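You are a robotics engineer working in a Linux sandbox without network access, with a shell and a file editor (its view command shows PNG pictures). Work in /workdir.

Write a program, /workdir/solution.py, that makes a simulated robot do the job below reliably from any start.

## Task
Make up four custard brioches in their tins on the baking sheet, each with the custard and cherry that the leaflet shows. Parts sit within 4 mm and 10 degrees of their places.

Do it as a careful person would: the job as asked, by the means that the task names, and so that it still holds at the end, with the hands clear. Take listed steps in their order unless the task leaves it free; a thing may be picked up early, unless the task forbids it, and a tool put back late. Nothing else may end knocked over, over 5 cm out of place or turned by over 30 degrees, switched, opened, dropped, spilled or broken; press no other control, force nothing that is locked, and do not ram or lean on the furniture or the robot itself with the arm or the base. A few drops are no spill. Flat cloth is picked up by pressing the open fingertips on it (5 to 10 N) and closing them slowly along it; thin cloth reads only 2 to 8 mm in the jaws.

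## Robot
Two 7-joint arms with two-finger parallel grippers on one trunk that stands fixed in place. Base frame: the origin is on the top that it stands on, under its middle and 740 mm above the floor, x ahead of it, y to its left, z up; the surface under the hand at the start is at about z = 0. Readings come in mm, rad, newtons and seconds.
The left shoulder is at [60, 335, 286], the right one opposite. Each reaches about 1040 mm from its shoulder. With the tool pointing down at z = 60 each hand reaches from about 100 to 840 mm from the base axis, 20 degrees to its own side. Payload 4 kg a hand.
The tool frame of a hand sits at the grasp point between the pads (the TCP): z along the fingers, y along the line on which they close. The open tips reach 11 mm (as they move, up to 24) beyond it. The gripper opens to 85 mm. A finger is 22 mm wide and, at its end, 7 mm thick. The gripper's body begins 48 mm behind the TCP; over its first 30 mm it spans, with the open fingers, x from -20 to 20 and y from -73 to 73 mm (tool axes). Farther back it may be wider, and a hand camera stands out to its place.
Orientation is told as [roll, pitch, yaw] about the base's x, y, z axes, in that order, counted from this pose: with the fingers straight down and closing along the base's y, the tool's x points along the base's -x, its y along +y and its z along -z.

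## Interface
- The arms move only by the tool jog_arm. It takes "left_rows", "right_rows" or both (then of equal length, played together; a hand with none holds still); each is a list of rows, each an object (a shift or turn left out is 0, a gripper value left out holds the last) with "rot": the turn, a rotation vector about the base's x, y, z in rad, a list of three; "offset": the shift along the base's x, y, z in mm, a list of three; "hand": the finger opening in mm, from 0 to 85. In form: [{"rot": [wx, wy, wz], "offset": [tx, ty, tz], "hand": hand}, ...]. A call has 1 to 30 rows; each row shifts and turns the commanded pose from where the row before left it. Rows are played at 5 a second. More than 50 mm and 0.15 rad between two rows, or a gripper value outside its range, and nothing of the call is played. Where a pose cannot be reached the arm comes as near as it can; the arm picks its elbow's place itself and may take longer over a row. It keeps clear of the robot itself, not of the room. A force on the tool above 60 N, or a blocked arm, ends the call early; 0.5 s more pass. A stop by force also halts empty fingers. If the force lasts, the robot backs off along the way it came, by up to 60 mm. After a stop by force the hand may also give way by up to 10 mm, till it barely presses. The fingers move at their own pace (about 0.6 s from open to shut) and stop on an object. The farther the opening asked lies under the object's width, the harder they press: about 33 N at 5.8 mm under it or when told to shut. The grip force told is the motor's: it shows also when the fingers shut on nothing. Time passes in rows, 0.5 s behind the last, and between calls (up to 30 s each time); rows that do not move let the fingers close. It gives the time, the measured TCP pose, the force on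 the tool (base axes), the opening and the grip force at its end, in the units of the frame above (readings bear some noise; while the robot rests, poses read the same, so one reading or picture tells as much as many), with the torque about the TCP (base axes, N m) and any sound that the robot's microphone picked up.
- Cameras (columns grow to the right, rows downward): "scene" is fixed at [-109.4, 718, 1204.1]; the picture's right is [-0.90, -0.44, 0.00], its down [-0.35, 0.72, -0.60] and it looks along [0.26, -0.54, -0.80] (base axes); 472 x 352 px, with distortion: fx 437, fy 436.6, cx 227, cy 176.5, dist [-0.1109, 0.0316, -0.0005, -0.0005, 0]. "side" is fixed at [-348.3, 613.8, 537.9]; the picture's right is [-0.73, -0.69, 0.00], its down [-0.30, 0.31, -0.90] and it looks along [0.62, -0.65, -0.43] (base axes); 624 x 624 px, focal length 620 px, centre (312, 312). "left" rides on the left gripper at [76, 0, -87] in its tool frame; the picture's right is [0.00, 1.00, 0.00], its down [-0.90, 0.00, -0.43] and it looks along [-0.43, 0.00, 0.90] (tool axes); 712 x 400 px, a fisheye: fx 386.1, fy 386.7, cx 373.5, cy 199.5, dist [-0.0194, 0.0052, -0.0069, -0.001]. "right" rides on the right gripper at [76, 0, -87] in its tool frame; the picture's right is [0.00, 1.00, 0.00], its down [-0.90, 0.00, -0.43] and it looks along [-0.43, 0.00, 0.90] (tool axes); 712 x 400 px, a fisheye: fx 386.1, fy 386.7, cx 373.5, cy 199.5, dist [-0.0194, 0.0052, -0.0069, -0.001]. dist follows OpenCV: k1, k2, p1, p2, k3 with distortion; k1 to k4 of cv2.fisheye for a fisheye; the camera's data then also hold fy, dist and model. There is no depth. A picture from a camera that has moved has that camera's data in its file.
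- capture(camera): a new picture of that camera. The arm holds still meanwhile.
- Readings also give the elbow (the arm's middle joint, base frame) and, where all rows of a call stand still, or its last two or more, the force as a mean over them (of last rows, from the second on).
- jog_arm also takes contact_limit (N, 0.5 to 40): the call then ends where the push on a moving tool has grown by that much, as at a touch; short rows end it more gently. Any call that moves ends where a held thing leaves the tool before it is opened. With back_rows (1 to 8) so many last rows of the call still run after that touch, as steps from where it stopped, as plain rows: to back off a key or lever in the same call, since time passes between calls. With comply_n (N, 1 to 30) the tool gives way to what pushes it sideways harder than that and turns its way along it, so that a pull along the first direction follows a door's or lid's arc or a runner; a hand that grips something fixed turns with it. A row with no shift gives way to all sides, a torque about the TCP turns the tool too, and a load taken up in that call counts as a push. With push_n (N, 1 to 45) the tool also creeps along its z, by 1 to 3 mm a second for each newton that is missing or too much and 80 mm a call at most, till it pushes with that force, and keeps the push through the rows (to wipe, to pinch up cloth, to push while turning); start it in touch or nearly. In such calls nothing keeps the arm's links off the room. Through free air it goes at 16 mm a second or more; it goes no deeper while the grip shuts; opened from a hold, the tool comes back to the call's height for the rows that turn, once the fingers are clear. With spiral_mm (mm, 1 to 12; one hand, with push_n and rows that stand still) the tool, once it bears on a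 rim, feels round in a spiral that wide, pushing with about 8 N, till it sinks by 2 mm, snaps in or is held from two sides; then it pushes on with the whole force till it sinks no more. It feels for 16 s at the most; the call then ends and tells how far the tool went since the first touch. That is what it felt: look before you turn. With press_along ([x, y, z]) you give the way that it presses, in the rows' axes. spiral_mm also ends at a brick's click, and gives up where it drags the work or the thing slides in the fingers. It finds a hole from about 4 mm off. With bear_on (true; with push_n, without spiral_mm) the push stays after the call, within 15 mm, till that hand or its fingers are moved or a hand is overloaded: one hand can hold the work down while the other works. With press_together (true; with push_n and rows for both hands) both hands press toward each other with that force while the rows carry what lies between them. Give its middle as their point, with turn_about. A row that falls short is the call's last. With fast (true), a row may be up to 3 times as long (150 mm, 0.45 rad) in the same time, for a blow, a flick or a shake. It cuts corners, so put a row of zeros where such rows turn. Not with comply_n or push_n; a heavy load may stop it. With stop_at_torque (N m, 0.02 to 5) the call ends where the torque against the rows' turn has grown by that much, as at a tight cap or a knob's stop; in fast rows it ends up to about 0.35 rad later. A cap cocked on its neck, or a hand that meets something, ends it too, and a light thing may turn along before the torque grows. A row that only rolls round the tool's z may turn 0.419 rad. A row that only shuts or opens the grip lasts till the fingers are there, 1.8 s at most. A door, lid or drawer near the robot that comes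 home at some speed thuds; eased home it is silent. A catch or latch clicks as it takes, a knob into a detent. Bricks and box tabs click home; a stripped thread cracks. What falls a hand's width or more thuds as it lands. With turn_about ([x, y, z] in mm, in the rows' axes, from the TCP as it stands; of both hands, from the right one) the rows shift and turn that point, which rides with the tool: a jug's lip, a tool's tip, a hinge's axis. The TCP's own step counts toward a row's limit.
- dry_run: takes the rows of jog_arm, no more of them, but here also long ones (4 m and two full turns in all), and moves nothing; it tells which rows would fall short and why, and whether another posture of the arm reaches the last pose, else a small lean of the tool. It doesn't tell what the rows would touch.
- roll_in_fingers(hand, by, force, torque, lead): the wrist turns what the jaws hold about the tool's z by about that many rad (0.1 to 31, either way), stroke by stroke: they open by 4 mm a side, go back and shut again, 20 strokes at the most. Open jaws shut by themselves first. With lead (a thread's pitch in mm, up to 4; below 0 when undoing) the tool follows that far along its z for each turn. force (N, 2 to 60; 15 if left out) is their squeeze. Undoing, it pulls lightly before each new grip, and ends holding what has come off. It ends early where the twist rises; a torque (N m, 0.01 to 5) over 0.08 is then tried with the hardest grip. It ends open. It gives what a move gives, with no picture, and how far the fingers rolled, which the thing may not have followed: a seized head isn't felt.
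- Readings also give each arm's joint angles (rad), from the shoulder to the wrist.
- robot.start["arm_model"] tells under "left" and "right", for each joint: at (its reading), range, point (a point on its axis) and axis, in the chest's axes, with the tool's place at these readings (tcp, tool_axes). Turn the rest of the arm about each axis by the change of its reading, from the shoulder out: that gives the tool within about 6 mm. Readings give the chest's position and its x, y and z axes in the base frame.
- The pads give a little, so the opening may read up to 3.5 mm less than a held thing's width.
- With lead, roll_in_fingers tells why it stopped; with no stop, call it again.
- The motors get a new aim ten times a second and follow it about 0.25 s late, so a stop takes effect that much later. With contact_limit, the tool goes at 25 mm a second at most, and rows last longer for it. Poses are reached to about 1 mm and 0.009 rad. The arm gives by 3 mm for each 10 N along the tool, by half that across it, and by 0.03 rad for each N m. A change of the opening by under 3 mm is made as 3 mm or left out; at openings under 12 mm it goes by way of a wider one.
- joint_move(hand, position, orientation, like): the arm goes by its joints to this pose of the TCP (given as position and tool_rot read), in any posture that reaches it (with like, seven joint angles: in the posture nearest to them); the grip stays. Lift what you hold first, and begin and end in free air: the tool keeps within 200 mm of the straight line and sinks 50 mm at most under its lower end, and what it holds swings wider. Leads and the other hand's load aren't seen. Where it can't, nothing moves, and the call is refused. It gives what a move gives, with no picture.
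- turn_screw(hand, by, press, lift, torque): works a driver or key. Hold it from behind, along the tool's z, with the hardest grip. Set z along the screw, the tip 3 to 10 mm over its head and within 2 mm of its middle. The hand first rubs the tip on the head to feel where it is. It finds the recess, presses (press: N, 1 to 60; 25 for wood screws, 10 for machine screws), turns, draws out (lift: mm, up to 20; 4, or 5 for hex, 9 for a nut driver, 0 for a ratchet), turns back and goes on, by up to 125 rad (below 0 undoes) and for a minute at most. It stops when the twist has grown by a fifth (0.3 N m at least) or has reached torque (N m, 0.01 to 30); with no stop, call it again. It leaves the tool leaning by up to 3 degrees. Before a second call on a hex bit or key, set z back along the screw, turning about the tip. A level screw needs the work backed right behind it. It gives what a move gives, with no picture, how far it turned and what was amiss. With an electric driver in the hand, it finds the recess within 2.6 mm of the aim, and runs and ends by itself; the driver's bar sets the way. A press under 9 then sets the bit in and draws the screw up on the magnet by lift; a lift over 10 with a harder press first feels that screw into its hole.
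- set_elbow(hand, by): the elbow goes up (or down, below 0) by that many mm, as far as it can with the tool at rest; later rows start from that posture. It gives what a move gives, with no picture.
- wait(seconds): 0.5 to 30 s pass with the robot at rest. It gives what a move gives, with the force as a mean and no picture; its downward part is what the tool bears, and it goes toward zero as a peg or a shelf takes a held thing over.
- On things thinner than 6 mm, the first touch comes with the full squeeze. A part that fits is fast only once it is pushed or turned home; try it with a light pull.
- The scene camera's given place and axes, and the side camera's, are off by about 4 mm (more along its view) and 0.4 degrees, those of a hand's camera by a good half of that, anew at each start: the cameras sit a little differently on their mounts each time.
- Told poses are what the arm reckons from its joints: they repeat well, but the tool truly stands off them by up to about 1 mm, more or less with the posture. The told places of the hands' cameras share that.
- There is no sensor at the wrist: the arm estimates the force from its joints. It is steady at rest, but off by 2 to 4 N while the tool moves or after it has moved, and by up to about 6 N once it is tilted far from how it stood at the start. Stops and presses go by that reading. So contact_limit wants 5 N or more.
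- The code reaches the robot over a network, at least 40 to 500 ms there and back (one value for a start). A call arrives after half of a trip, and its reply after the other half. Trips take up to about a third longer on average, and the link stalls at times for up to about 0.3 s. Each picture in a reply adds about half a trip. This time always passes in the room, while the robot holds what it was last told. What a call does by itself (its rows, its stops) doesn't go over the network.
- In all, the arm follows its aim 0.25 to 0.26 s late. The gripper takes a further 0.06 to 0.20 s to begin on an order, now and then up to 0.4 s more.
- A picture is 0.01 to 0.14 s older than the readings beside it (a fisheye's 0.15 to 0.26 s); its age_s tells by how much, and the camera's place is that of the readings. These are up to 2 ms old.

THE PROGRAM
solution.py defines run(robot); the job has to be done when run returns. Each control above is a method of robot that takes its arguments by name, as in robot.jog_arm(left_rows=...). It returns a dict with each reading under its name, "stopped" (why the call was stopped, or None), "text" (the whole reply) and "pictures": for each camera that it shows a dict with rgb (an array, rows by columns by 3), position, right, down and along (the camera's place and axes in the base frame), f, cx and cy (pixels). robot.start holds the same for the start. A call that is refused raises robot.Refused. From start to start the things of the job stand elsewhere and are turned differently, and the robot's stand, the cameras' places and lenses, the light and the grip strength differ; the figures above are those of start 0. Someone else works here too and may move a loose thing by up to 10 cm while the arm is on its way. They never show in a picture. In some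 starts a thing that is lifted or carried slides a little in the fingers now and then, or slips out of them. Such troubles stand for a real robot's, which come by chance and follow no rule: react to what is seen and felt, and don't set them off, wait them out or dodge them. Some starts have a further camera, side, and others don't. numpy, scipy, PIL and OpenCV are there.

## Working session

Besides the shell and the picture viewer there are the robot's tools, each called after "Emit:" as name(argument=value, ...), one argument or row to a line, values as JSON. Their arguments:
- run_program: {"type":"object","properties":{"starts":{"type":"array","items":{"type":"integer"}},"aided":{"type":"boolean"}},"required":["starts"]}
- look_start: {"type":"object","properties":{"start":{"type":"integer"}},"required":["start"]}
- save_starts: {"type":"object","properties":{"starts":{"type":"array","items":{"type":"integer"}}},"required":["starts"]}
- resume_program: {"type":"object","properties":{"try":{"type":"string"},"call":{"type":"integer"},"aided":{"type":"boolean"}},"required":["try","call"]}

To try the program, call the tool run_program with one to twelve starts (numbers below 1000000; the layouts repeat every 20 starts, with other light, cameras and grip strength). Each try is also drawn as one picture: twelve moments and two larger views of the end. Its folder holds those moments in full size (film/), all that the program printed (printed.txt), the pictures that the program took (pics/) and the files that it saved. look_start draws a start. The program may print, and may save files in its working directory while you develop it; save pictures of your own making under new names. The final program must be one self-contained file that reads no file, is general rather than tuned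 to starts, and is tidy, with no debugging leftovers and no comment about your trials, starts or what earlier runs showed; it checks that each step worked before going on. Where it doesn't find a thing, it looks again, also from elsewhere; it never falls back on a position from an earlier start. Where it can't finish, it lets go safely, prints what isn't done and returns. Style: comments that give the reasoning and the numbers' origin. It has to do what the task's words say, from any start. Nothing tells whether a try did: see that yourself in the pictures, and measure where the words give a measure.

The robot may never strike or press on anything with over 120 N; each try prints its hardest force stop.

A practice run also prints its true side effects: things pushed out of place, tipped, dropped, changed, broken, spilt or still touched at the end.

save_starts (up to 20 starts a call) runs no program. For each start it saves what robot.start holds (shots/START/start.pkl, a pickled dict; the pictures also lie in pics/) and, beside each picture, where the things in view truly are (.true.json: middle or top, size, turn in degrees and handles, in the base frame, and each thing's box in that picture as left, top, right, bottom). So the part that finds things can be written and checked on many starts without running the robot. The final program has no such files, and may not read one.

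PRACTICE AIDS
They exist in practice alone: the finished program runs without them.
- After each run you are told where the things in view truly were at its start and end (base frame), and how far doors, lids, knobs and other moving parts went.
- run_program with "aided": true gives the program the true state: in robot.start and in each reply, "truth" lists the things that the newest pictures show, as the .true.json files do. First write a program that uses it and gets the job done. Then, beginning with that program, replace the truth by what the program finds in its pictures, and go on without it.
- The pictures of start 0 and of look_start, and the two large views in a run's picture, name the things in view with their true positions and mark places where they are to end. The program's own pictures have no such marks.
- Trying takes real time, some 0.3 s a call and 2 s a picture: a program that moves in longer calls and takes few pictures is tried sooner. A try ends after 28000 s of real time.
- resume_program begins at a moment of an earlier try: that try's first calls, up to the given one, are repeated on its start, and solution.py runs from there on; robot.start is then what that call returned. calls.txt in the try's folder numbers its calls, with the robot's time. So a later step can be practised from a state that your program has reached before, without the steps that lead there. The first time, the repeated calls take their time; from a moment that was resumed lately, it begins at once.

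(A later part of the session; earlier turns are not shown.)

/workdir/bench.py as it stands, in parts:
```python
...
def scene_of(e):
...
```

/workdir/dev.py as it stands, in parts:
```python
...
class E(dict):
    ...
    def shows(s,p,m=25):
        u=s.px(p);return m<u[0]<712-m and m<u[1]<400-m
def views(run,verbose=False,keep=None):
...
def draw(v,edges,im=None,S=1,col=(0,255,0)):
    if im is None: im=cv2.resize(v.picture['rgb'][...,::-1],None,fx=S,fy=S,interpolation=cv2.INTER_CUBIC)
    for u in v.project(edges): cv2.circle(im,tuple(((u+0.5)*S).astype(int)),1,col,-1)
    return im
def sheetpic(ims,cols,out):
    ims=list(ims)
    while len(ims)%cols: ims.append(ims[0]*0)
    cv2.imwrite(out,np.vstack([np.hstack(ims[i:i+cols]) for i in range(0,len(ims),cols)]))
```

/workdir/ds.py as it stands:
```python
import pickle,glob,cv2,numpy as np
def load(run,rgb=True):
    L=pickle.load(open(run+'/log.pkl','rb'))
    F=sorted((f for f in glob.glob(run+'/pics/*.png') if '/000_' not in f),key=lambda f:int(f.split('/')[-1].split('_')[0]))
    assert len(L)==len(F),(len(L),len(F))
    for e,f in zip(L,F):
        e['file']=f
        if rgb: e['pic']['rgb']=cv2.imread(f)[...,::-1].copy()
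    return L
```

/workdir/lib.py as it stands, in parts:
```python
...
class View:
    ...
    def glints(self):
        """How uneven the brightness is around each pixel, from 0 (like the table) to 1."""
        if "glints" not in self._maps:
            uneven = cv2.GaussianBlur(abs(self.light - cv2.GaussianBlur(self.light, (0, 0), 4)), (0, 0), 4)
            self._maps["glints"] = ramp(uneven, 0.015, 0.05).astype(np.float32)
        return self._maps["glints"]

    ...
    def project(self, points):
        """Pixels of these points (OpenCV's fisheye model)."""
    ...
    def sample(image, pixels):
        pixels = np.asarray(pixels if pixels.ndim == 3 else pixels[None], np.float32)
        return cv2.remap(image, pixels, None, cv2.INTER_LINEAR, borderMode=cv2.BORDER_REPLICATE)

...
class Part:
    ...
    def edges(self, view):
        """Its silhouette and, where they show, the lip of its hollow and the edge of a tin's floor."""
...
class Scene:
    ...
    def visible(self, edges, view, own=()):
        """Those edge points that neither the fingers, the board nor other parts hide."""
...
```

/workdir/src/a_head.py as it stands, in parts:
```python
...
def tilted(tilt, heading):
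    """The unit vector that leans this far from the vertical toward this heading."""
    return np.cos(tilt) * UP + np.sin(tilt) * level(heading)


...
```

```bash
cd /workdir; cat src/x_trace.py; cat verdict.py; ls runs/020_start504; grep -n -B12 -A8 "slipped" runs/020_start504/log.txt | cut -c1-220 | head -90
```

```text
_run=run
_P=None
def _fmt(x):
    if isinstance(x,Part): return '%s@%s t%d az%d s%.2f'%(x,rr(x.centre),np.degrees(x.tilt),np.degrees(heading_of(x.axis)),x.score)
    if isinstance(x,Stance): return '%s %s o%d c%.1f'%(x.arm.name,rr(x.pose,2),x.opening,x.cost)
    if isinstance(x,np.ndarray): return str(rr(x,2))
    if isinstance(x,(list,tuple)): return '[%d]'%len(x)
    if isinstance(x,float): return '%.2f'%x
    if isinstance(x,(View,)) or hasattr(x,'__next__'): return ''
    return str(x)
_depth=[0]
def _trace(cls,name,after=None,enter=True,tag=False):
    f=getattr(cls,name)
    def g(self,*a,**k):
        if enter: log(' '*_depth[0]+'#%d t%.0f %s'%(_P.n,_P.last['time_s'],name),*[_fmt(x) for x in a])
        old=_P.tag
        if tag: _P.tag=name
        _depth[0]+=1
        try: r=f(self,*a,**k)
        except Setback as e:
            if not getattr(e,'logged',0): log(' '*_depth[0]+'!! SETBACK',e); e.logged=1
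            raise
        finally: _depth[0]-=1; _P.tag=old
        txt=after and after(self,r,*a)
        if txt: log(' '*_depth[0]+' %s ->'%name,txt)
        return r
    setattr(cls,name,g)
def _true(p):
    T=[t for t in (_P.truth or []) if p.kind.name.split()[0] in t['name'] and (p.kind is DOUGH or p.colour in t['name'])]
    if not T: return ''
    t=min(T,key=lambda t:np.linalg.norm(np.array(t['centre'])-p.centre))
    return ' [true err %s tilt %d]'%(rr(p.centre-t['centre']),t['tilt'])
for _n in('advance','recover','check_sheet','park','leave','finish'): _trace(Job,_n,tag=True)
_trace(Job,'survey',lambda s,r:str(r)+''.join('\n      '+_fmt(p) for p in s.scene.loose),tag=True)
_trace(Job,'take',tag=True)
_trace(Job,'examine',lambda s,r,p:_fmt(p)+_true(p),tag=True)
_trace(Arm,'firmness',lambda s,r:'w%.1f f%.2f'%(s.opening,r),enter=False)
_trace(Job,'close_on',lambda s,r,p,g:'w%.1f f%.1f'%(s.arm.opening,s.arm.reading('grip_force')),tag=True)
_trace(Job,'set_down',lambda s,r,g:'miss %s'%rr(s.arm.pose-g.pose,2),tag=True)
def _inhand(s,v):
    p=s.scene.held
    T=[t for t in (_P.truth or []) if p.kind.name.split()[0] in t['name'] and (p.kind is DOUGH or p.colour in t['name'])]
    if not T: return ''
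    t=min(T,key=lambda t:np.linalg.norm(np.array(t['centre'])-p.centre))
    return ' TRUE %s tilt %d vs %d'%(rr((t['centre']-v.tool_at)@v.tool_axes),t['tilt'],np.degrees(p.tilt))
_trace(Job,'measure_load',lambda s,r,v:'load %s %s seen %s s%.2f w%.1f f%.1f'%(rr(s.load.centre),rr(s.load.axis,2),rr((_fits[-1].centre-v.tool_at)@v.tool_axes),_fits[-1].score,s.arm.opening,s.arm.reading('grip_force'))+_inhand(s,v),enter=False)
_trace(Scene,'refresh',lambda s,r,v,pt,rad:'; '.join(_fmt(p)+_true(p) for p in s.loose if np.linalg.norm((p.centre-pt)[:2])<rad)+' lacking '+str({c:s.lacking(c) for c in KINDS if s.lacking(c)}),enter=False)
_trace(Scene,'refit_sheet',lambda s,r,*a:'%.2f %s %.1f'%(r,rr(s.sheet.centre[:2]),np.degrees(s.sheet.heading)),enter=False)
_fits=[]
_fit=Scene.fit
def _fit2(s,*a,**k):
    r=_fit(s,*a,**k); _fits.append(r); del _fits[:-2]; return r
Scene.fit=_fit2
_ct=Scene.check_top
def _ct2(s,k,v):
    del _fits[:]; return _ct(s,k,v)
Scene.check_top=_ct2
_trace(Scene,'check_top',lambda s,r,k,v:'%s %s n%d off %s s%.2f tilt %.1f s%.2f'%(r,_fits[0],len(v),rr((_fits[0].centre-s.ring(k))[:2]),_fits[0].score,np.degrees(_fits[-1].tilt),_fits[-1].score)+_true(_fits[0]),enter=False)
_trace(Scene,'perched',lambda s,r,*a:_fmt(r)+_true(r),enter=False)
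_trace(Part,'tell_ends',lambda s,r,v:_fmt(s)+_true(s)+' '+' '.join('%.2f/%+.2f'%(-9 if s.dimple(w) is None else s.dimple(w),unit(w.eye-s.centre)@s.axis) for w in v) if s.kind is CUSTARD else '',enter=False)
def run(robot):
    global _P
    _P=Proxy(robot)
    try: _run(_P)
    except BaseException:
        log(traceback.format_exc()); raise
    finally:
        log('END calls',_P.n,'pics',len(_P.log),'time',_P.last['time_s'],'cpu',time.process_time())
# end state of aided runs from the last logged truth + setbacks
import pickle,sys,glob,re,numpy as np
RINGS=np.array([(-50,50),(50,-50),(50,50),(-50,-50)],float)
REC=2*[("silver","dough","vanilla","red")]+2*[("black","dough","chocolate","green")];H=(29,39,58,72)
for run in sorted(r for a in sys.argv[1:] for r in glob.glob('runs/'+a+'*')):
    txt=open(run+'/log.txt').read();L=pickle.load(open(run+'/log.pkl','rb'))
    S=[t for e in L for t in e['truth'] or [] if 'sheet' in t['name']];out=[];worst=0
    if S:
        sh=S[-1];a=np.radians((sh['yaw']+45)%90-45);M=np.array([[np.cos(a),-np.sin(a)],[np.sin(a),np.cos(a)]])
        T=[t for e in L[-6:] for t in e['truth'] or []][::-1]
        for k in range(4):
            c=np.array(sh['centre'][:2])+M@RINGS[k]
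            for l,col in enumerate(REC[k]):
                m=[t for t in T if col in t['name'] and np.linalg.norm(t['centre'][:2]-c)<20]
                if not m: out.append('%s%d?'%(col,k));continue
                t=m[0];d=np.linalg.norm(t['centre'][:2]-c);worst=max(worst,d)
                if d>2.9 or abs(t['centre'][2]-H[l])>1.5 or (t['tilt']>4 and l<3): out.append('%s%d d%.1f z%d t%d'%(col,k,d,t['centre'][2],t['tilt']))
    end=re.findall(r'END.*',txt)
    print(run[-3:],'worst %.1f'%worst,out,end and re.sub(r'\.\d+','',end[0][4:]),'takes',txt.count(' take '),'TRACEBACK' if 'Traceback' in txt else '')
    for s in re.findall(r'SETBACK (.*)',txt): print('      !',s)
calls.txt
film
film.png
log.pkl
log.txt
pics
printed.txt
solution.py
88-  check_top -> True silver tin n3 off [-0.1, -0.0] s0.74 tilt 1.5 s0.75 [true err [0.3, 0.6, 0.0] tilt 0]
89-  check_top -> True silver tin n3 off [0.3, -0.0] s0.63 tilt 2.2 s0.66 [true err [-0.3, -0.3, 0.0] tilt 0]
90-  check_top -> True black tin n3 off [-0.2, -0.8] s0.71 tilt 0.9 s0.73 [true err [0.1, -0.2, -0.0] tilt 0]
91-  check_top -> True black tin n3 off [0.6, -0.2] s0.74 tilt 0.4 s0.77 [true err [0.1, 0.4, -0.0] tilt 0]
92-#168 t220 advance 0
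93- #168 t220 take dough ball@[199.2, 307.5, 32.0] t0 az101 s0.81 dough ball@[263.4, -19.4, 38.5] t0 az0 s0.00 True
94-  #168 t220 park
95-   refresh -> dough ball@[199.6, 307.0, 32.0] t0 az53 s0.74 [true err [0.6, -1.0, -0.0] tilt 0] lacking {}
96-  #175 t240 close_on dough ball@[199.6, 307.0, 32.0] t0 az53 s0.74 right [199.61, 306.98, 54.81, 0.79, 0.0] o74 c0.8
97-    firmness -> w46.8 f0.95
98-    firmness -> w46.4 f0.05
99-    measure_load -> load [0.3, 0.0, 22.4] [0.0, -0.01, -1.0] seen [0.9, 0.5, 22.8] s0.18 w46.4 f0.0 TRUE [-0.4, -1.6, 72.5] tilt 0 vs 0
100:   !! SETBACK the part has slipped out of the fingers
101-#187 t255 recover 0
102-  refresh -> dough ball@[273.5, 366.5, 32.0] t0 az65 s0.86 [true err [-1.5, 1.5, 0.0] tilt 0]; dough ball@[199.6, 306.9, 32.0] t0 az-167 s0.71 [true err [-1.4, 0.9, -0.0] tilt 0] lacking {'silver': -1}
103-#198 t270 advance 0
104- #198 t270 take dough ball@[199.6, 306.9, 32.0] t0 az-167 s0.71 dough ball@[263.4, -19.4, 38.5] t0 az0 s0.00 True
105-   refresh -> dough ball@[201.1, 305.2, 32.0] t0 az-20 s0.72 [true err [0.1, -0.8, -0.0] tilt 0] lacking {'silver': -1}
106-  #203 t278 close_on dough ball@[201.1, 305.2, 32.0] t0 az-20 s0.72 right [201.09, 305.19, 54.81, 0.79, 0.0] o74 c0.8
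107-    firmness -> w46.4 f0.27
108-    firmness -> w46.8 f0.25
--
151-  #317 t425 close_on dough ball@[468.9, -463.6, 32.0] t0 az-92 s0.78 right [468.86, -463.63, 54.8, -0.52, 0.0] o74 c0.6
152-    firmness -> w46.8 f0.80
153-    firmness -> w46.8 f0.52
154-   #331 jog_arm STOP stopped in row 2 (right hand): the held thing left the tool; the commanded pose is now the measured one []
155-    firmness -> w46.4 f0.78
156-    firmness -> w46.4 f1.20
157-   close_on -> w46.4 f0.7
158- #340 t456 leave 3 True
159-   #343 jog_arm STOP stopped in row 8 (right hand): the held thing left the tool; the commanded pose is now the measured one []
160-   firmness -> w46.0 f0.08
161-   firmness -> w46.0 f0.08
162-   measure_load -> load [0.1, 0.0, 23.1] [-0.0, -0.0, -1.0] seen [1.8, 0.0, 24.2] s0.00 w46.0 f0.0 TRUE [53.7, 114.0, 65.7] tilt 0 vs 0
163:  !! SETBACK the part has slipped out of the fingers
164-#350 t466 recover 3
165-  refresh -> vanilla custard@[245.1, -367.6, 23.0] t0 az-45 s0.89 [true err [0.1, 0.4, 0.0] tilt 0]; chocolate custard@[169.9, -262.9, 23.0] t0 az0 s0.67 [true err [-0.1, -0.9, -0.0] tilt 0]; red cherry@[214.6, -316.
166-#360 t474 advance 3
167- #360 t474 take dough ball@[420.9, -379.6, 32.0] t0 az118 s0.85 dough ball@[265.4, -119.4, 38.5] t0 az0 s0.00 True
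168-   refresh -> silver tin@[487.7, -356.2, 33.2] t64 az0 s0.73 [true err [121.7, -239.2, 4.2] tilt 0]; dough ball@[420.7, -379.4, 32.0] t0 az-51 s0.78 [true err [-1.3, 0.6, 0.0] tilt 0] lacking {'silver': -3}
169-  #365 t482 close_on dough ball@[420.7, -379.4, 32.0] t0 az-51 s0.78 right [420.67, -379.4, 54.81, -0.52, 0.0] o74 c0.7
170-    firmness -> w47.2 f0.40
171-    firmness -> w46.4 f0.47
```

```bash
cd /workdir && for s in 518 509; do grep -n -B10 -A6 "slipped" runs/020_start$s/log.txt | cut -c1-250; echo; done; grep -n -B14 -A22 "sit right" runs/020_start516/log.txt | cut -c1-250
```

```text
63-    firmness -> w55.9 f16.07
64-   close_on -> w55.9 f16.3
65- #126 t173 leave 2 True
66-   measure_load -> load [-0.6, 0.0, 23.0] [0.01, -0.01, -1.0] seen [-0.9, 0.1, 22.8] s0.72 w55.9 f16.3 TRUE [1.4, 1.7, 23.7] tilt 0 vs 0
67-   refit_sheet -> 0.67 [297.8, 49.1] 0.2
68-  #131 t175 set_down left [347.18, 99.31, 52.51, 0.0, 0.01] o82 c0.0
69-   #132 jog_arm STOP stopped in row 3 (left hand): the held thing left the tool; the commanded pose is now the measured one []
70-    firmness -> w52.4 f0.10
71-    firmness -> w52.4 f0.05
72-    measure_load -> load [-0.6, 0.0, 23.0] [0.01, -0.01, -1.0] seen [0.2, 0.5, 23.5] s0.17 w52.4 f0.0 TRUE [1.9, -0.8, 68.9] tilt 0 vs 0
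73:   !! SETBACK the part has slipped out of the fingers
74-#139 t184 recover 2
75- #139 t184 check_sheet
76-   refit_sheet -> 0.70 [296.6, 49.6] 0.1
77-    perched -> black tin@[347.6, 99.0, 27.6] t1 az-168 s0.79 [true err [2.6, -0.0, -1.4] tilt 0]
78-   refresh -> vanilla custard@[115.9, -15.7, 11.0] t0 az-106 s0.74 [true err [-0.1, -0.7, -0.0] tilt 0]; red cherry@[249.8, -130.2, 20.3] t0 az70 s0.71 [true err [-0.2, -0.2, -0.7] tilt 0]; black tin@[347.6, 99.0, 27.6] t1 az-168 s0.79 [true err [
79-   check_top -> True silver tin n3 off [1.3, 0.4] s0.68 tilt 1.4 s0.69 [true err [0.8, -1.1, 0.0] tilt 0]

40-    firmness -> w57.5 f16.73
41-   close_on -> w57.5 f16.7
42- #67 t95 leave 1 False
43-   measure_load -> load [-0.0, 0.0, 20.5] [0.0, 0.01, -1.0] seen [-0.0, 0.1, 20.5] s0.71 w57.5 f16.8 TRUE [0.2, -0.7, 20.5] tilt 3 vs 0
44-   refresh ->  lacking {}
45-  #72 t98 set_down left [413.75, 353.82, 45.56, 1.57, 0.0] o82 c0.4
46-   #73 jog_arm STOP stopped in row 4 (left hand): the held thing left the tool; the commanded pose is now the measured one []
47-    firmness -> w52.4 f0.00
48-    firmness -> w52.4 f0.03
49-    measure_load -> load [-0.0, 0.0, 20.5] [0.0, 0.01, -1.0] seen [0.9, 0.6, 21.1] s0.28 w52.4 f0.0 TRUE [-20.8, 3.3, 70.2] tilt 0 vs 0
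50:   !! SETBACK the part has slipped out of the fingers
51-#80 t108 recover 1
52-  refresh -> black tin@[286.6, 330.6, 24.5] t0 az-57 s0.77 [true err [-0.4, -0.4, -0.5] tilt 0]; dough ball@[298.2, 249.4, 32.0] t0 az135 s0.83 [true err [0.2, 0.4, -0.0] tilt 0]; silver tin@[409.2, 373.7, 24.5] t0 az-92 s0.69 [true err [-0.8, -0.
53-#90 t115 advance 1
54- #90 t115 take silver tin@[409.2, 373.7, 24.5] t0 az-92 s0.69 silver tin@[393.7, -100.4, 29.0] t0 az0 s0.00 True
55-   refresh -> silver tin@[409.6, 374.2, 24.5] t0 az-132 s0.68 [true err [-0.4, 0.2, -0.5] tilt 0] lacking {}
56-  #95 t123 close_on silver tin@[409.6, 374.2, 24.5] t0 az-132 s0.68 left [409.62, 374.23, 47.63, 0.52, 0.0] o82 c0.3

240-   examine -> chocolate custard@[384.3, -502.2, 11.0] t179 az-1 s0.78 [true err [0.3, -1.2, 0.0] tilt 180]
241-   refresh -> chocolate custard@[384.0, -502.5, 11.0] t0 az-106 s0.74 [true err [0.0, -1.5, -0.0] tilt 180] lacking {'silver': -1}
242-   refresh -> chocolate custard@[384.5, -503.7, 11.0] t0 az156 s0.85 [true err [0.5, -2.7, -0.0] tilt 180] lacking {'silver': -1}
243-  #503 t600 close_on chocolate custard@[384.5, -503.7, 11.0] t0 az156 s0.85 right [384.49, -506.71, 35.02, -1.57, 0.15] o51 c0.8
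244-    firmness -> w25.6 f0.20
245-    firmness -> w24.8 f1.02
246-   close_on -> w24.8 f0.8
247- #514 t615 leave 3 True
248-   measure_load -> load [-0.9, 0.0, 23.9] [0.15, -0.01, -0.99] seen [-0.5, -0.1, 24.2] s0.68 w24.8 f0.6 TRUE [1.4, 0.1, 24.0] tilt 179 vs 0
249-   check_top -> True dough ball n1 off [1.6, -0.0] s0.81 tilt 0.0 s0.81 [true err [0.9, -0.2, -0.5] tilt 0]
250-  #519 t620 set_down right [272.24, -42.54, 85.3, -0.52, 0.15] o51 c0.5
251-   set_down -> miss [-0.74, -0.06, 0.8, 0.01, 0.0]
252-    tell_ends -> chocolate custard@[268.4, -40.8, 58.0] t179 az81 s0.77 [true err [1.4, -0.8, 0.0] tilt 180] -0.01/-0.91
253-   check_top -> False chocolate custard n1 off [-0.9, 0.4] s0.77 tilt 180.0 s0.77 [true err [1.4, -0.8, 0.0] tilt 180]
254:  !! SETBACK the chocolate custard doesn't sit right
255-#525 t627 recover 0
256- #525 t627 check_sheet
257-   refit_sheet -> 0.92 [320.6, 7.5] -1.2
258-   refresh -> red cherry@[272.4, -171.3, 20.3] t0 az-92 s0.84 [true err [0.4, -0.3, -0.7] tilt 0]; silver tin@[498.8, 82.0, 20.6] t38 az-4 s0.60 [true err [129.8, 125.0, -8.4] tilt 0] lacking {'silver': -1}
259-    tell_ends -> vanilla custard@[271.0, 58.4, 58.0] t0 az-156 s0.84 [true err [-0.0, -0.6, -0.0] tilt 0] 0.27/+0.99 0.30/+0.98 0.28/+0.92
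260-   check_top -> True vanilla custard n3 off [-0.7, -0.2] s0.84 tilt 1.2 s0.85 [true err [-0.0, -0.6, -0.0] tilt 0]
261-    tell_ends -> vanilla custard@[368.3, -42.8, 58.0] t0 az105 s0.86 [true err [0.3, -0.8, -0.0] tilt 0] 0.19/+0.87 0.22/+0.86
262-   check_top -> True vanilla custard n3 off [-1.3, 0.6] s0.86 tilt 1.8 s0.85 [true err [0.3, -0.8, -0.0] tilt 0]
263-    tell_ends -> chocolate custard@[371.2, 55.7, 58.0] t0 az-97 s0.54 [true err [0.2, -0.3, -0.0] tilt 0] 0.40/+0.93 0.33/+0.90 0.27/+0.81
264-   check_top -> True chocolate custard n3 off [-0.5, -0.8] s0.54 tilt 4.2 s0.58 [true err [0.2, -0.3, -0.0] tilt 0]
265-    tell_ends -> chocolate custard@[267.2, -41.1, 58.0] t179 az173 s0.68 [true err [0.2, -1.1, 0.0] tilt 180] 0.01/-0.99 -0.01/-0.95 0.01/-0.84
266-   check_top -> False chocolate custard n3 off [-2.5, 0.3] s0.68 tilt 180.0 s0.68 [true err [0.2, -1.1, 0.0] tilt 180]
267-    tell_ends -> chocolate custard@[268.1, -40.7, 58.0] t179 az119 s0.61 [true err [1.1, -0.7, 0.0] tilt 180] -0.02/-0.97 0.00/-0.92 -0.02/-0.92
268-   check_top -> False chocolate custard n3 off [-1.5, 0.7] s0.61 tilt 180.0 s0.61 [true err [1.1, -0.7, 0.0] tilt 180]
269-    tell_ends -> chocolate custard@[266.3, -39.8, 59.9] t159 az150 s0.72 [true err [-0.7, 0.2, 1.9] tilt 180] -0.02/-0.83 0.00/-0.80 -0.00/-0.77
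270-   perched -> chocolate custard@[266.3, -39.8, 59.9] t159 az150 s0.72 [true err [-0.7, 0.2, 1.9] tilt 180]
271-#544 t641 advance 3
272- #544 t641 take chocolate custard@[266.3, -39.8, 59.9] t159 az150 s0.72 chocolate custard@[269.6, -41.4, 58.0] t0 az0 s0.00 True
273-  #544 t641 examine chocolate custard@[266.3, -39.8, 59.9] t159 az150 s0.72
274-    refresh -> chocolate custard@[266.3, -39.8, 59.9] t159 az150 s0.72 [true err [-0.7, 0.2, 1.9] tilt 180] lacking {'silver': -1}
275-    tell_ends -> chocolate custard@[266.3, -39.8, 59.9] t159 az150 s0.72 [true err [-0.7, 0.2, 1.9] tilt 180] -0.01/-0.75 -0.01/-0.82 0.02/-0.79
276-   examine -> chocolate custard@[266.3, -39.8, 59.9] t159 az150 s0.72 [true err [-0.7, 0.2, 1.9] tilt 180]
```

```bash
cd /workdir && grep -n -B14 -A22 "isn't as it was" runs/020_start508/log.txt | cut -c1-250; grep -c "'silver': -" runs/020*/log.txt; cat runs/020_start504/printed.txt; cat src/x_log.py
```

```text
258-   check_top -> True red cherry n1 off [-0.9, 0.5] s0.92 tilt 0.0 s0.92 [true err [2.1, 1.0, 0.0] tilt 0]
259-#540 t685 advance 1
260- #540 t685 take red cherry@[234.5, -396.9, 20.3] t0 az-126 s0.73 red cherry@[390.2, -200.4, 72.0] t0 az0 s0.00 True
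261-   refresh -> red cherry@[234.6, -396.5, 20.3] t0 az-78 s0.98 [true err [1.6, -0.5, -0.7] tilt 0]; green cherry@[234.3, -331.7, 20.3] t0 az-54 s0.97 [true err [1.3, -0.7, -0.7] tilt 0]; green cherry@[294.6, -396.3, 20.3] t0 az178 s0.98 [true err 
262-  #546 t692 close_on red cherry@[234.6, -396.5, 20.3] t0 az-78 s0.98 right [240.45, -398.12, 39.99, -0.26, 0.3] o44 c1.8
263-    firmness -> w18.5 f0.35
264-    firmness -> w18.5 f0.48
265-   close_on -> w18.5 f0.3
266- #557 t707 leave 1 True
267-   firmness -> w18.5 f0.30
268-   firmness -> w18.5 f0.48
269-   measure_load -> load [0.3, 0.0, 21.0] [0.29, -0.0, -0.96] seen [0.9, -0.3, 21.4] s0.93 w18.5 f0.8 TRUE [1.9, -0.5, 21.3] tilt 0 vs 0
270-    tell_ends -> vanilla custard@[386.4, -203.1, 58.0] t0 az-86 s0.78 [true err [0.4, -0.1, -0.0] tilt 0] 
271-   check_top -> False vanilla custard n1 off [-3.8, -2.7] s0.78 tilt 0.0 s0.78 [true err [0.4, -0.1, -0.0] tilt 0]
272:  !! SETBACK the seat for the red cherry isn't as it was
273-#568 t718 recover 1
274- #568 t718 leave 1 False
275-   firmness -> w18.5 f0.42
276-   measure_load -> load [0.3, 0.0, 21.0] [0.29, -0.0, -0.96] seen [0.4, -0.6, 21.0] s0.91 w18.5 f0.3 TRUE [1.6, 0.9, 21.2] tilt 0 vs 0
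277-   refresh ->  lacking {}
278-  #576 t725 set_down right [312.24, -487.01, 40.81, -0.52, 0.29] o44 c0.7
279-    firmness -> w18.5 f0.38
280-    firmness -> w18.5 f0.35
281-   set_down -> miss [0.56, 0.01, 0.59, 0.0, -0.0]
282- #590 t745 check_sheet
283-   refit_sheet -> 0.85 [339.3, -150.6] 0.2
284-   refresh ->  lacking {}
285-   check_top -> True red cherry n3 off [-0.7, -0.8] s0.87 tilt 0.0 s0.87 [true err [1.5, -0.5, -0.0] tilt 0]
286-    tell_ends -> vanilla custard@[387.3, -202.5, 58.0] t0 az-89 s0.84 [true err [1.3, 0.5, 0.0] tilt 0] 0.24/+0.86 0.10/+0.85
287-   check_top -> True vanilla custard n3 off [-2.2, -2.0] s0.84 tilt 1.6 s0.85 [true err [1.3, 0.5, 0.0] tilt 0]
288-    tell_ends -> chocolate custard@[386.9, -99.7, 58.0] t0 az-78 s0.52 [true err [0.9, 1.3, -0.0] tilt 0] 0.41/+0.93 0.43/+0.90 0.28/+0.80
289-   check_top -> True chocolate custard n3 off [-2.3, 0.7] s0.52 tilt 1.7 s0.54 [true err [0.9, 1.3, -0.0] tilt 0]
290-    tell_ends -> chocolate custard@[288.3, -200.9, 58.0] t0 az-136 s0.55 [true err [1.3, 0.1, -0.0] tilt 0] 0.47/+0.99 0.44/+0.94 0.38/+0.83
291-   check_top -> True chocolate custard n3 off [-1.2, -0.1] s0.55 tilt 5.4 s0.57 [true err [1.3, 0.1, -0.0] tilt 0]
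292-#600 t754 advance 1
293- #600 t754 take red cherry@[306.8, -483.8, 20.3] t0 az0 s0.98 red cherry@[389.5, -200.4, 72.0] t0 az0 s0.00 True
294-   refresh -> red cherry@[307.5, -484.0, 20.3] t0 az-60 s0.97 [true err [1.5, -1.0, -0.7] tilt 0] lacking {}
runs/020_start501/log.txt:0
runs/020_start504/log.txt:21
runs/020_start506/log.txt:0
runs/020_start507/log.txt:0
runs/020_start508/log.txt:0
runs/020_start509/log.txt:0
runs/020_start512/log.txt:0
runs/020_start513/log.txt:0
runs/020_start514/log.txt:0
runs/020_start516/log.txt:39
runs/020_start518/log.txt:0
runs/020_start519/log.txt:10
Taking stock: the part has slipped out of the fingers.
Taking stock: the part has slipped out of the fingers.
All four brioches are made up.


# ======================= dev only =======================
import pickle, time, traceback
LOGF=open('log.txt','w')
def log(*a):
    print(*a,file=LOGF); LOGF.flush()
def rr(v,n=1): return np.round(np.array(v,float),n).tolist()
class Proxy:
    def __init__(s,robot):
        s.r=robot; s.start=robot.start; s.Refused=robot.Refused; s.last=dict(robot.start); s.log=[]; s.truth=robot.start.get('truth'); s.n=0; s.tag=''
    def __getattr__(s,name):
        f=getattr(s.r,name)
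        def g(**k):
            s.n+=1
            try: r=f(**k)
            except s.Refused as e:
                log('   REFUSED',name,e); raise
            if name=='capture':
                h=k['camera'];p=r['pictures'][h]; s.truth=r.get('truth')
                s.log.append({'cam':h,'tag':s.tag,'n':s.n,'pic':{a:v for a,v in p.items() if a!='rgb'},'r':{a:v for a,v in s.last.items() if a not in('pictures','text','truth','arm_model')},'truth':r.get('truth'),'pose':np.zeros(5)})
                pickle.dump(s.log,open('log.pkl','wb'))
            elif name=='dry_run':
                if 'fall short' in r['text']: log('   #%d dry:'%s.n,r['text'][:200])
            else:
                s.last.update(r)
                extra=[l for l in r['text'].split('\n') if 'sound' in l.lower() or 'heard' in l.lower() or 'short' in l.lower()]
                if r['stopped'] or extra: log('   #%d %s STOP'%(s.n,name),r['stopped'],extra)
            return r
        return g
```

```bash
cd /workdir && cat dev.py bench.py; for s in 504 516 519; do grep -n "'silver': -" runs/020_start$s/log.txt | head -3 | cut -c1-420; done; sed -n 1,22p runs/020_start504/log.txt | cut -c1-200
```

```text
import ds,glob,cv2,numpy as np,pickle,time
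src=''.join(open(f).read() for f in sorted(glob.glob('/workdir/src/[a-w]_*.py')))
import os
if not os.path.exists('/workdir/lib.py') or open('/workdir/lib.py').read()!=src: open('/workdir/lib.py','w').write(src)
from lib import *
def tool(e):
    h=e['cam'];r=e['r'];return np.array(r[h+'_position']),Rotation.from_euler('xyz',r[h+'_tool_rot']).as_matrix()@DOWN_AXES,r[h+'_grip_width']
class E(dict):
    """log entry; e['v'] builds the View on demand (not cached), e.eye/e.px(p) are cheap"""
    def __missing__(s,k):
        if k=='v': return View(dict(s['pic'],rgb=cv2.imread(s['file'])[...,::-1].copy()),*tool(s),s['lens'])
        raise KeyError(k)
    @property
    def eye(s): return s['pic']['position']
    def px(s,p):
        v=View.__new__(View);v.picture=q=s['pic'];v.eye=q['position'];v.axes=np.array([q['right'],q['down'],q['along']]);return v.project(np.array(p,float))
    def shows(s,p,m=25):
        u=s.px(p);return m<u[0]<712-m and m<u[1]<400-m
def views(run,verbose=False,keep=None):
    L=[E(e) for e in ds.load(run,False) if e['cam'] in('left','right')]
    f=run+'/lens.pkl'
    try: M={h:Lens(*m) for h,m in pickle.load(open('/tmp/lens_'+run.split('/')[-1],'rb')).items()}
    except Exception:
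        for e in L: e['lens']=Lens(np.zeros(6),np.zeros(2))
        M={h:calibrate([e['v'] for e in [e for e in L if e['cam']==h and tool(e)[2]>60][:6]]) for h in ('left','right')}
        pickle.dump({h:(m.mount,m.cast) for h,m in M.items()},open('/tmp/lens_'+run.split('/')[-1],'wb'))
    if verbose: print(run[-7:],{h:((m.mount*[1,1,1,1e3,1e3,1e3]).round(1),m.cast.round(2)) for h,m in M.items()})
    for e in L: e['lens']=M[e['cam']]
    return [e for e in L if keep is None or keep(e)]
def draw(v,edges,im=None,S=1,col=(0,255,0)):
    if im is None: im=cv2.resize(v.picture['rgb'][...,::-1],None,fx=S,fy=S,interpolation=cv2.INTER_CUBIC)
    for u in v.project(edges): cv2.circle(im,tuple(((u+0.5)*S).astype(int)),1,col,-1)
    return im
def sheetpic(ims,cols,out):
    ims=list(ims)
    while len(ims)%cols: ims.append(ims[0]*0)
    cv2.imwrite(out,np.vstack([np.hstack(ims[i:i+cols]) for i in range(0,len(ims),cols)]))
# single close view fits on true parts (loose + seated top) and on empty places
from dev import *
import sys,collections
from multiprocessing import Pool
def colour_of(n): return next(c for c in KINDS if c in n.split())
def scene_of(e):
    T=e['truth'];sc=Scene();sh=[t for t in T if 'sheet' in t['name']]
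    c=np.array([*sh[0]['centre'][:2],0.]) if sh else np.array([5000,0,0.])
    sc.sheet=Slab(c,wrap(4*np.radians(sh[0]['yaw']))/4 if sh else 0,np.full(2,110.)); sc.board=Slab(np.zeros(3),0,np.array([1,1.]))
    for t in T:
        if not any(k in t['name'] for k in('sheet','board','leaflet')):
            p=Part(colour_of(t['name']),np.array(t['centre'],float),UP); p.t=t
            if abs(p.centre[2]-12-p.kind.half)<1: p.centre[2]=12+p.kind.half
            if abs(p.centre[2]-16.5-p.kind.seated)<1.2: p.centre[2]=16.5+p.kind.seated
            sc.loose.append(p)
    return sc
def one(run):
    rng=np.random.default_rng(0);R=[]
    L=views(run,keep=lambda e:e['tag']!='survey' and e['truth'])
    for e in L[::max(1,len(L)//70)]:
        sc=scene_of(e);v=e['v']
        for p in sc.loose:
            seated=abs(p.centre[2]-16.5-p.kind.seated)<.1
            if (p.t['tilt']>3 and p.kind is not CHERRY) or not(seated or abs(p.centre[2]-12-p.kind.half)<.1) or not sc.in_plain_view(p,v): continue
            if any(q is not p and np.linalg.norm((q.centre-p.centre)[:2])<8 and q.centre[2]>p.centre[2] for q in sc.loose): continue
            g=p.moved(p.centre+[*rng.uniform(-2,2,2),0],UP)
            f=sc.fit(g,[v],upright(p.centre[2]),(5,4,3,2,1.5,1.5),[p])
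            R.append((p.colour+('*' if seated else ''),f.score,np.linalg.norm((f.centre-p.centre)[:2]),run[-3:],e['n'],p.centre))
        for c in KINDS:
            g=Part(c,v.eye+v.ray((rng.uniform(100,600),rng.uniform(40,250)))*170,UP);g.centre[2]=12+g.kind.half
            if all(np.linalg.norm((q.centre-g.centre)[:2])>55 for q in sc.loose) and sc.in_plain_view(g,v):
                R.append(('no '+c,sc.fit(g,[v],upright(g.centre[2]),(5,4,3,2,1.5,1.5)).score,0,run[-3:],e['n'],g.centre))
    return R
if __name__=='__main__':
    R=sum(Pool(2).map(one,sum((sorted(glob.glob('runs/'+a+'*')) for a in sys.argv[1:]),[])),[])
    pickle.dump(R,open('/tmp/bench.pkl','wb'))
    for c in sorted({r[0] for r in R}):
        s=np.array([r[1:3] for r in R if r[0]==c])
        if c[:2]=='no': print(c,len(s),np.percentile(s[:,0],(90,100)).round(2),end='; ')
        else: print('%-11s n%3d score'%(c,len(s)),np.percentile(s[:,0],(0,5,25,50)).round(2),'err',np.percentile(s[:,1],(50,90,100)).round(1))
102:  refresh -> dough ball@[273.5, 366.5, 32.0] t0 az65 s0.86 [true err [-1.5, 1.5, 0.0] tilt 0]; dough ball@[199.6, 306.9, 32.0] t0 az-167 s0.71 [true err [-1.4, 0.9, -0.0] tilt 0] lacking {'silver': -1}
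105:   refresh -> dough ball@[201.1, 305.2, 32.0] t0 az-20 s0.72 [true err [0.1, -0.8, -0.0] tilt 0] lacking {'silver': -1}
124:   refresh -> dough ball@[378.9, -370.4, 32.0] t0 az140 s0.76 [true err [-0.1, -0.4, -0.0] tilt 0] lacking {'silver': -1}
22:   refresh -> silver tin@[167.2, 52.3, 24.5] t0 az-145 s0.69 [true err [0.2, 0.3, -0.5] tilt 0] lacking {'silver': -1}
28:   refresh ->  lacking {'silver': -1}
40:   refresh -> dough ball@[321.4, 180.8, 32.0] t0 az140 s0.83 [true err [-0.6, -0.2, -0.0] tilt 0]; red cherry@[272.4, -171.3, 20.3] t0 az-92 s0.84 [true err [0.4, -0.3, -0.7] tilt 0]; silver tin@[498.8, 82.0, 20.6] t38 az-4 s0.60 [true err [237.8, -167.0, -4.4] tilt 0] lacking {'silver': -1}
212:   refresh -> vanilla custard@[465.4, -145.5, 23.0] t0 az27 s0.86 [true err [1.4, -0.5, -0.0] tilt 0]; silver tin@[499.1, -126.9, 21.1] t43 az0 s0.60 [true err [132.1, 58.1, -7.9] tilt 0] lacking {'silver': -1}
226:   refresh -> vanilla custard@[412.1, -586.5, 23.0] t0 az19 s0.87 [true err [0.1, -0.5, 0.0] tilt 0] lacking {'silver': -1}
241:   refresh -> chocolate custard@[166.4, -158.1, 23.0] t0 az69 s0.66 [true err [0.4, -0.1, -0.0] tilt 0] lacking {'silver': -1}
#0 t0 survey
  refit_sheet -> 0.66 [314.0, -68.8] 1.3
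 survey -> True
      silver tin@[336.9, 176.5, 24.5] t0 az70 s0.66
      silver tin@[483.7, 198.6, 19.7] t31 az1 s0.68
      black tin@[450.0, 354.9, 24.5] t0 az-123 s0.75
      black tin@[184.4, 201.4, 24.5] t0 az-69 s0.69
      dough ball@[379.6, -370.7, 32.0] t0 az179 s0.87
      dough ball@[469.7, -464.5, 32.0] t0 az170 s0.88
      dough ball@[199.2, 307.5, 32.0] t0 az101 s0.81
      dough ball@[274.8, 365.0, 32.0] t0 az111 s0.76
      vanilla custard@[464.7, -53.5, 23.0] t0 az173 s0.82
      vanilla custard@[245.3, -368.0, 23.0] t0 az166 s0.83
      chocolate custard@[288.8, -562.9, 12.6] t89 az-77 s0.89
      chocolate custard@[169.9, -262.9, 23.0] t0 az0 s0.67
      red cherry@[214.7, -316.6, 20.3] t0 az175 s0.86
      red cherry@[273.1, -250.1, 20.3] t0 az-135 s0.83
      green cherry@[275.2, -315.2, 20.3] t0 az-7 s0.95
      green cherry@[213.3, -251.5, 20.3] t0 az-147 s0.90
#19 t20 advance 0
 #19 t20 take silver tin@[336.9, 176.5, 24.5] t0 az70 s0.66 silver tin@[262.9, -20.0, 29.0] t0 az0 s0.00 True
   refresh -> silver tin@[338.1, 176.7, 24.5] t0 az-144 s0.69 [true err [1.1, -0.3, -0.5] tilt 0] lacking {}
```

```bash
cd /workdir && cat > t30.py <<'E'
from dev import *
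ims=[]
for run,p,t,az in (('504',(487.7,-356.2,33.2),64,0),('516',(498.8,82,20.6),38,-4),('519',(499.1,-126.9,21.1),43,0)):
    L=views('runs/020_start'+run)
    part=Part('silver',np.array(p),tilted(np.radians(t),np.radians(az)))
    c=[e for e in L if e.shows(p,60)]
    c.sort(key=lambda e:np.linalg.norm(e.eye-p))
    for e in c[:2]:
        v=e['v'];im=draw(v,part.edges(v).points);ims.append(im[::-1,::-1]);print(run,e['n'],e['tag'])
    T=[t for e in L for t in e['truth'] if 'leaflet' in t['name'] or 'board' in t['name']]
    print({t['name']:(np.round(t['centre']),t.get('size'),t['yaw']) for t in T})
sheetpic(ims,2,'m0.png')
E
python3 t30.py
```

```text
504 315 take
504 363 take
{}
516 133 leave
516 271 leave
{}
519 384 take
519 566 leave
{}
```

View /workdir/m0.png

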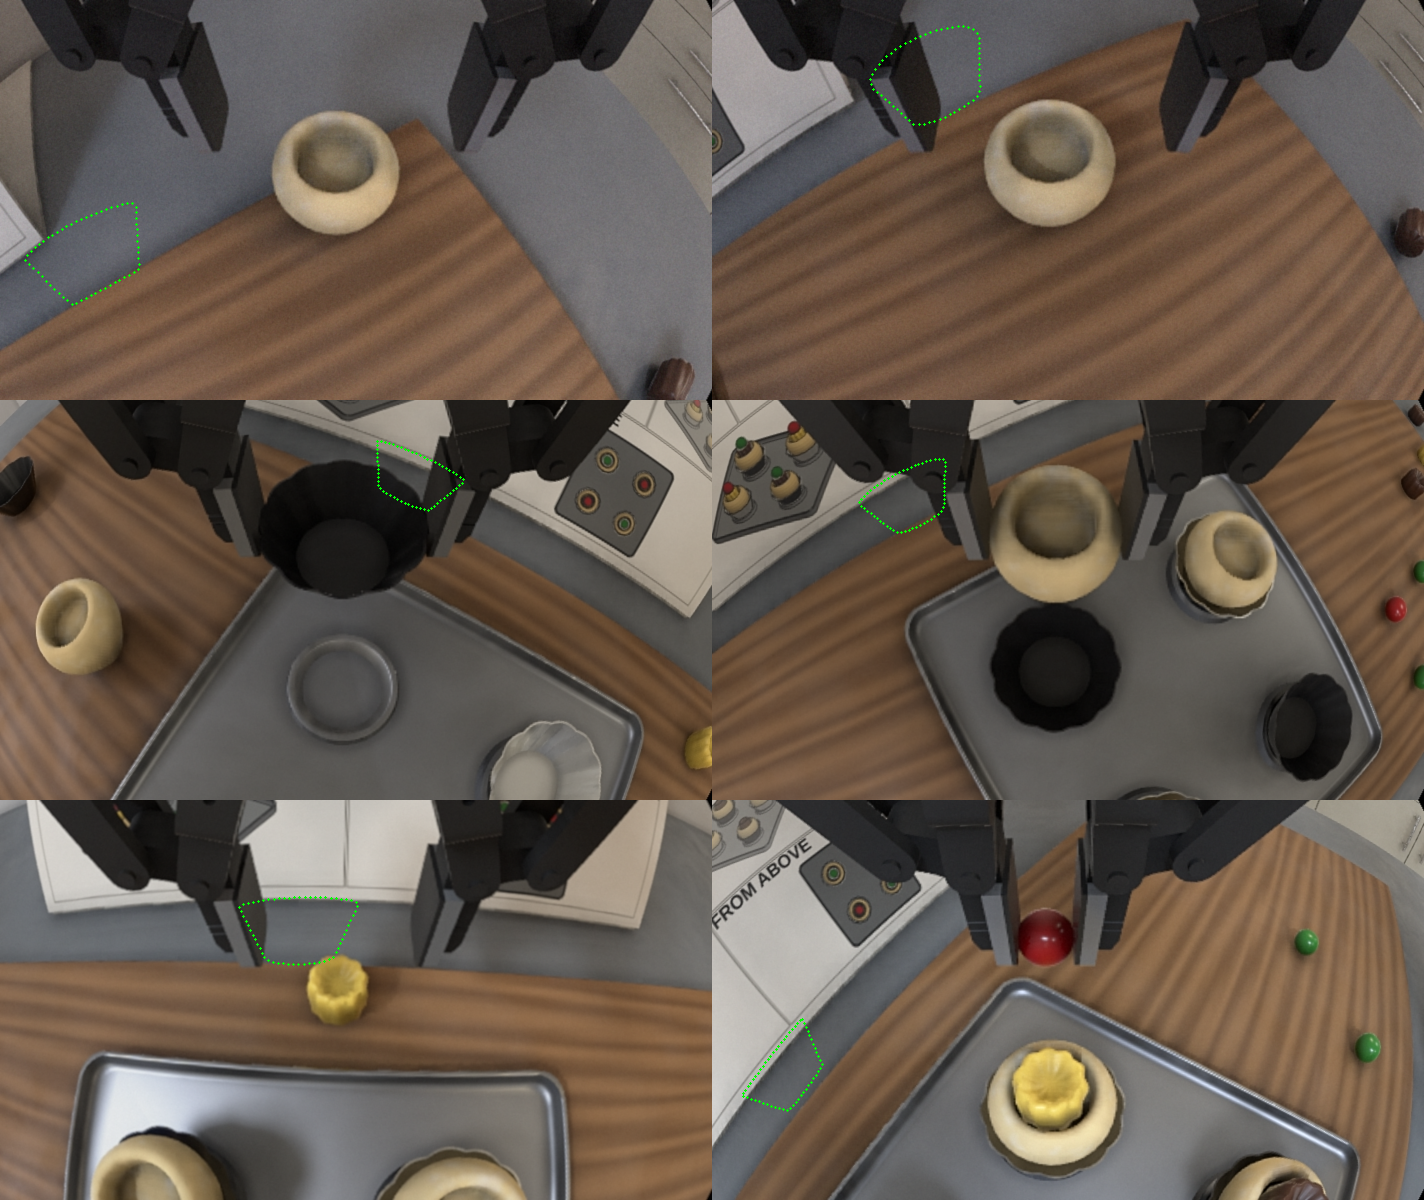

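```bash
cd /workdir && cat > t31.py <<'E'
from dev import *
from bench import scene_of
from multiprocessing import Pool
import sys
def gl(sc,p,v):
    e=sc.visible(p.edges(v),v,[p])
    if e.outer.sum()<12: return None
    out=[]
    for share in (0.5,0.7):
        wall=p.centre+share*(e.points[e.outer]-p.centre)
        out.append(v.sample(v.glints(),v.project(wall))[0].mean())
    return out
def one(run):
    R=[]
    L=views(run,keep=lambda e:e['truth'])
    for e in L[:45]:
        sc=scene_of(e);S=[p for p in sc.loose if p.colour=='silver' and e.shows(p.centre,40) and np.linalg.norm(p.centre-e.eye)<400 and abs(p.t['tilt'])<3]
        if not S: continue
        v=e['v']
        for p in S:
            if any(q is not p and np.linalg.norm((q.centre-p.centre)[:2])<8 for q in sc.loose): continue
            g=gl(sc,p,v)
            if g: R.append((*g,np.linalg.norm(p.centre-e.eye),float(run[-3:]),e['n']))
    return R
if __name__=='__main__':
    R=np.array(sum(Pool(2).map(one,sorted(glob.glob('runs/020*'))),[]))
    print(len(R),np.percentile(R[:,:2],(0,1,5,25,50),axis=0).round(2)); print(R[np.argsort(R[:,0])[:6]].round(2))
    for run,p,t,az in (('504',(487.7,-356.2,33.2),64,0),('516',(498.8,82,20.6),38,-4),('519',(499.1,-126.9,21.1),43,0)):
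        L=views('runs/020_start'+run)
        part=Part('silver',np.array(p),tilted(np.radians(t),np.radians(az)))
        c=[e for e in L if e.shows(p,60)]
        c.sort(key=lambda e:np.linalg.norm(e.eye-p))
        print([np.round(gl(scene_of(e),part,e['v']) or [0],2).tolist()+[int(np.linalg.norm(e.eye-p))] for e in c[:8]])
E
python3 t31.py
```

```text
350 [[0.02 0.08]
 [0.05 0.09]
 [0.1  0.13]
 [0.23 0.29]
 [0.49 0.51]]
[[2.0000e-02 8.0000e-02 1.3184e+02 5.0100e+02 3.9000e+01]
 [4.0000e-02 1.3000e-01 1.3401e+02 5.0900e+02 1.0700e+02]
 [4.0000e-02 1.2000e-01 1.3390e+02 5.1200e+02 3.7000e+01]
 [4.0000e-02 1.1000e-01 1.3258e+02 5.0400e+02 3.6000e+01]
 [5.0000e-02 9.0000e-02 1.3304e+02 5.1300e+02 3.6000e+01]
 [6.0000e-02 9.0000e-02 1.3306e+02 5.1800e+02 1.0300e+02]]
[[0.0, 0.009999999776482582, 173], [0.23999999463558197, 0.1599999964237213, 186], [0.20000000298023224, 0.2199999988079071, 311], [0.33000001311302185, 0.3400000035762787, 369], [0.28999999165534973, 0.30000001192092896, 384], [0.8100000023841858, 0.8399999737739563, 389]]
[[1.0, 1.0, 231], [0.029999999329447746, 0.10000000149011612, 233], [0.33000001311302185, 0.36000001430511475, 239], [0, 252], [0.4000000059604645, 0.44999998807907104, 261], [0.44999998807907104, 0.49000000953674316, 263], [0.6000000238418579, 0.5899999737739563, 268], [0.33000001311302185, 0.20999999344348907, 268]]
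[[0.019999999552965164, 0.44999998807907104, 186], [0.49000000953674316, 0.5099999904632568, 227], [0.6100000143051147, 0.6000000238418579, 232], [1.0, 1.0, 235], [0.6899999976158142, 0.7599999904632568, 239], [0.44999998807907104, 0.5099999904632568, 239], [1.0, 1.0, 241], [0.4000000059604645, 0.46000000834465027, 242]]
```

```bash
cd /workdir && cp -r src old/src_020 && python3 - <<'E'
from ed import sub,between
import inspect,ed
print(inspect.getsource(ed))
E
grep -n "fit_edges" src/[a-w]*.py *.py | grep -v "^lib\|^solution"
```

```text
import glob
def sub(a,b):
    "replace the one occurrence of a in src/[a-w]_*.py, x_trace, x_log"
    F=[f for f in sorted(glob.glob('/workdir/src/[a-w]_*.py'))+['/workdir/src/x_trace.py','/workdir/src/x_log.py'] if a in open(f).read()]
    assert len(F)==1 and open(F[0]).read().count(a)==1,(F,a)
    s=open(F[0]).read(); open(F[0],'w').write(s.replace(a,b))
def between(a,b,new):
    "replace from the start of a up to the start of b"
    F=[f for f in sorted(glob.glob('/workdir/src/[a-w]_*.py'))+['/workdir/src/x_trace.py'] if a in open(f).read()]
    assert len(F)==1 and open(F[0]).read().count(a)==1,(F,a)
    s=open(F[0]).read(); i=s.index(a); j=s.index(b,i) if b else len(s); open(F[0],'w').write(s[:i]+new+s[j:])

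src/b_view.py:274:def fit_edges(edges_of, centre, axes, views, priors, reaches):
src/b_view.py:351:    fits = [fit_edges(pad_edges, g, axes, [view], priors, (4, 3, 2, 1, 1)) for g in guesses]
src/d_scene.py:229:        centre, axes, seen, found = fit_edges(self._sheet_edges, start.centre, start.axes, views, priors, reaches)
src/d_scene.py:276:        centre, axes, seen, found = fit_edges(edges_of, guess.centre, frame_about(guess.axis), views, priors, reaches)
t15.py:26:            c,a,seen,found=fit_edges(ring_edges(S,spec),s0.centre,s0.axes,[v],upright(0.),(3,2,1.5,1))
t2.py:22:            c,A,seen,found=fit_edges(eo,p.centre+[*rng.normal(0,2,2),0],np.eye(3),[v],pr,(6,4,2,1.5,1.5))
t3.py:18:            c,A,seen,found=fit_edges(eo,p.centre,np.eye(3),[v],pr,(3,2,1.5,1.5))
t5.py:21:            c,A,seen,found=fit_edges(eo,p.centre,np.eye(3),[v],pr,(3,2,1.5,1.5))
```

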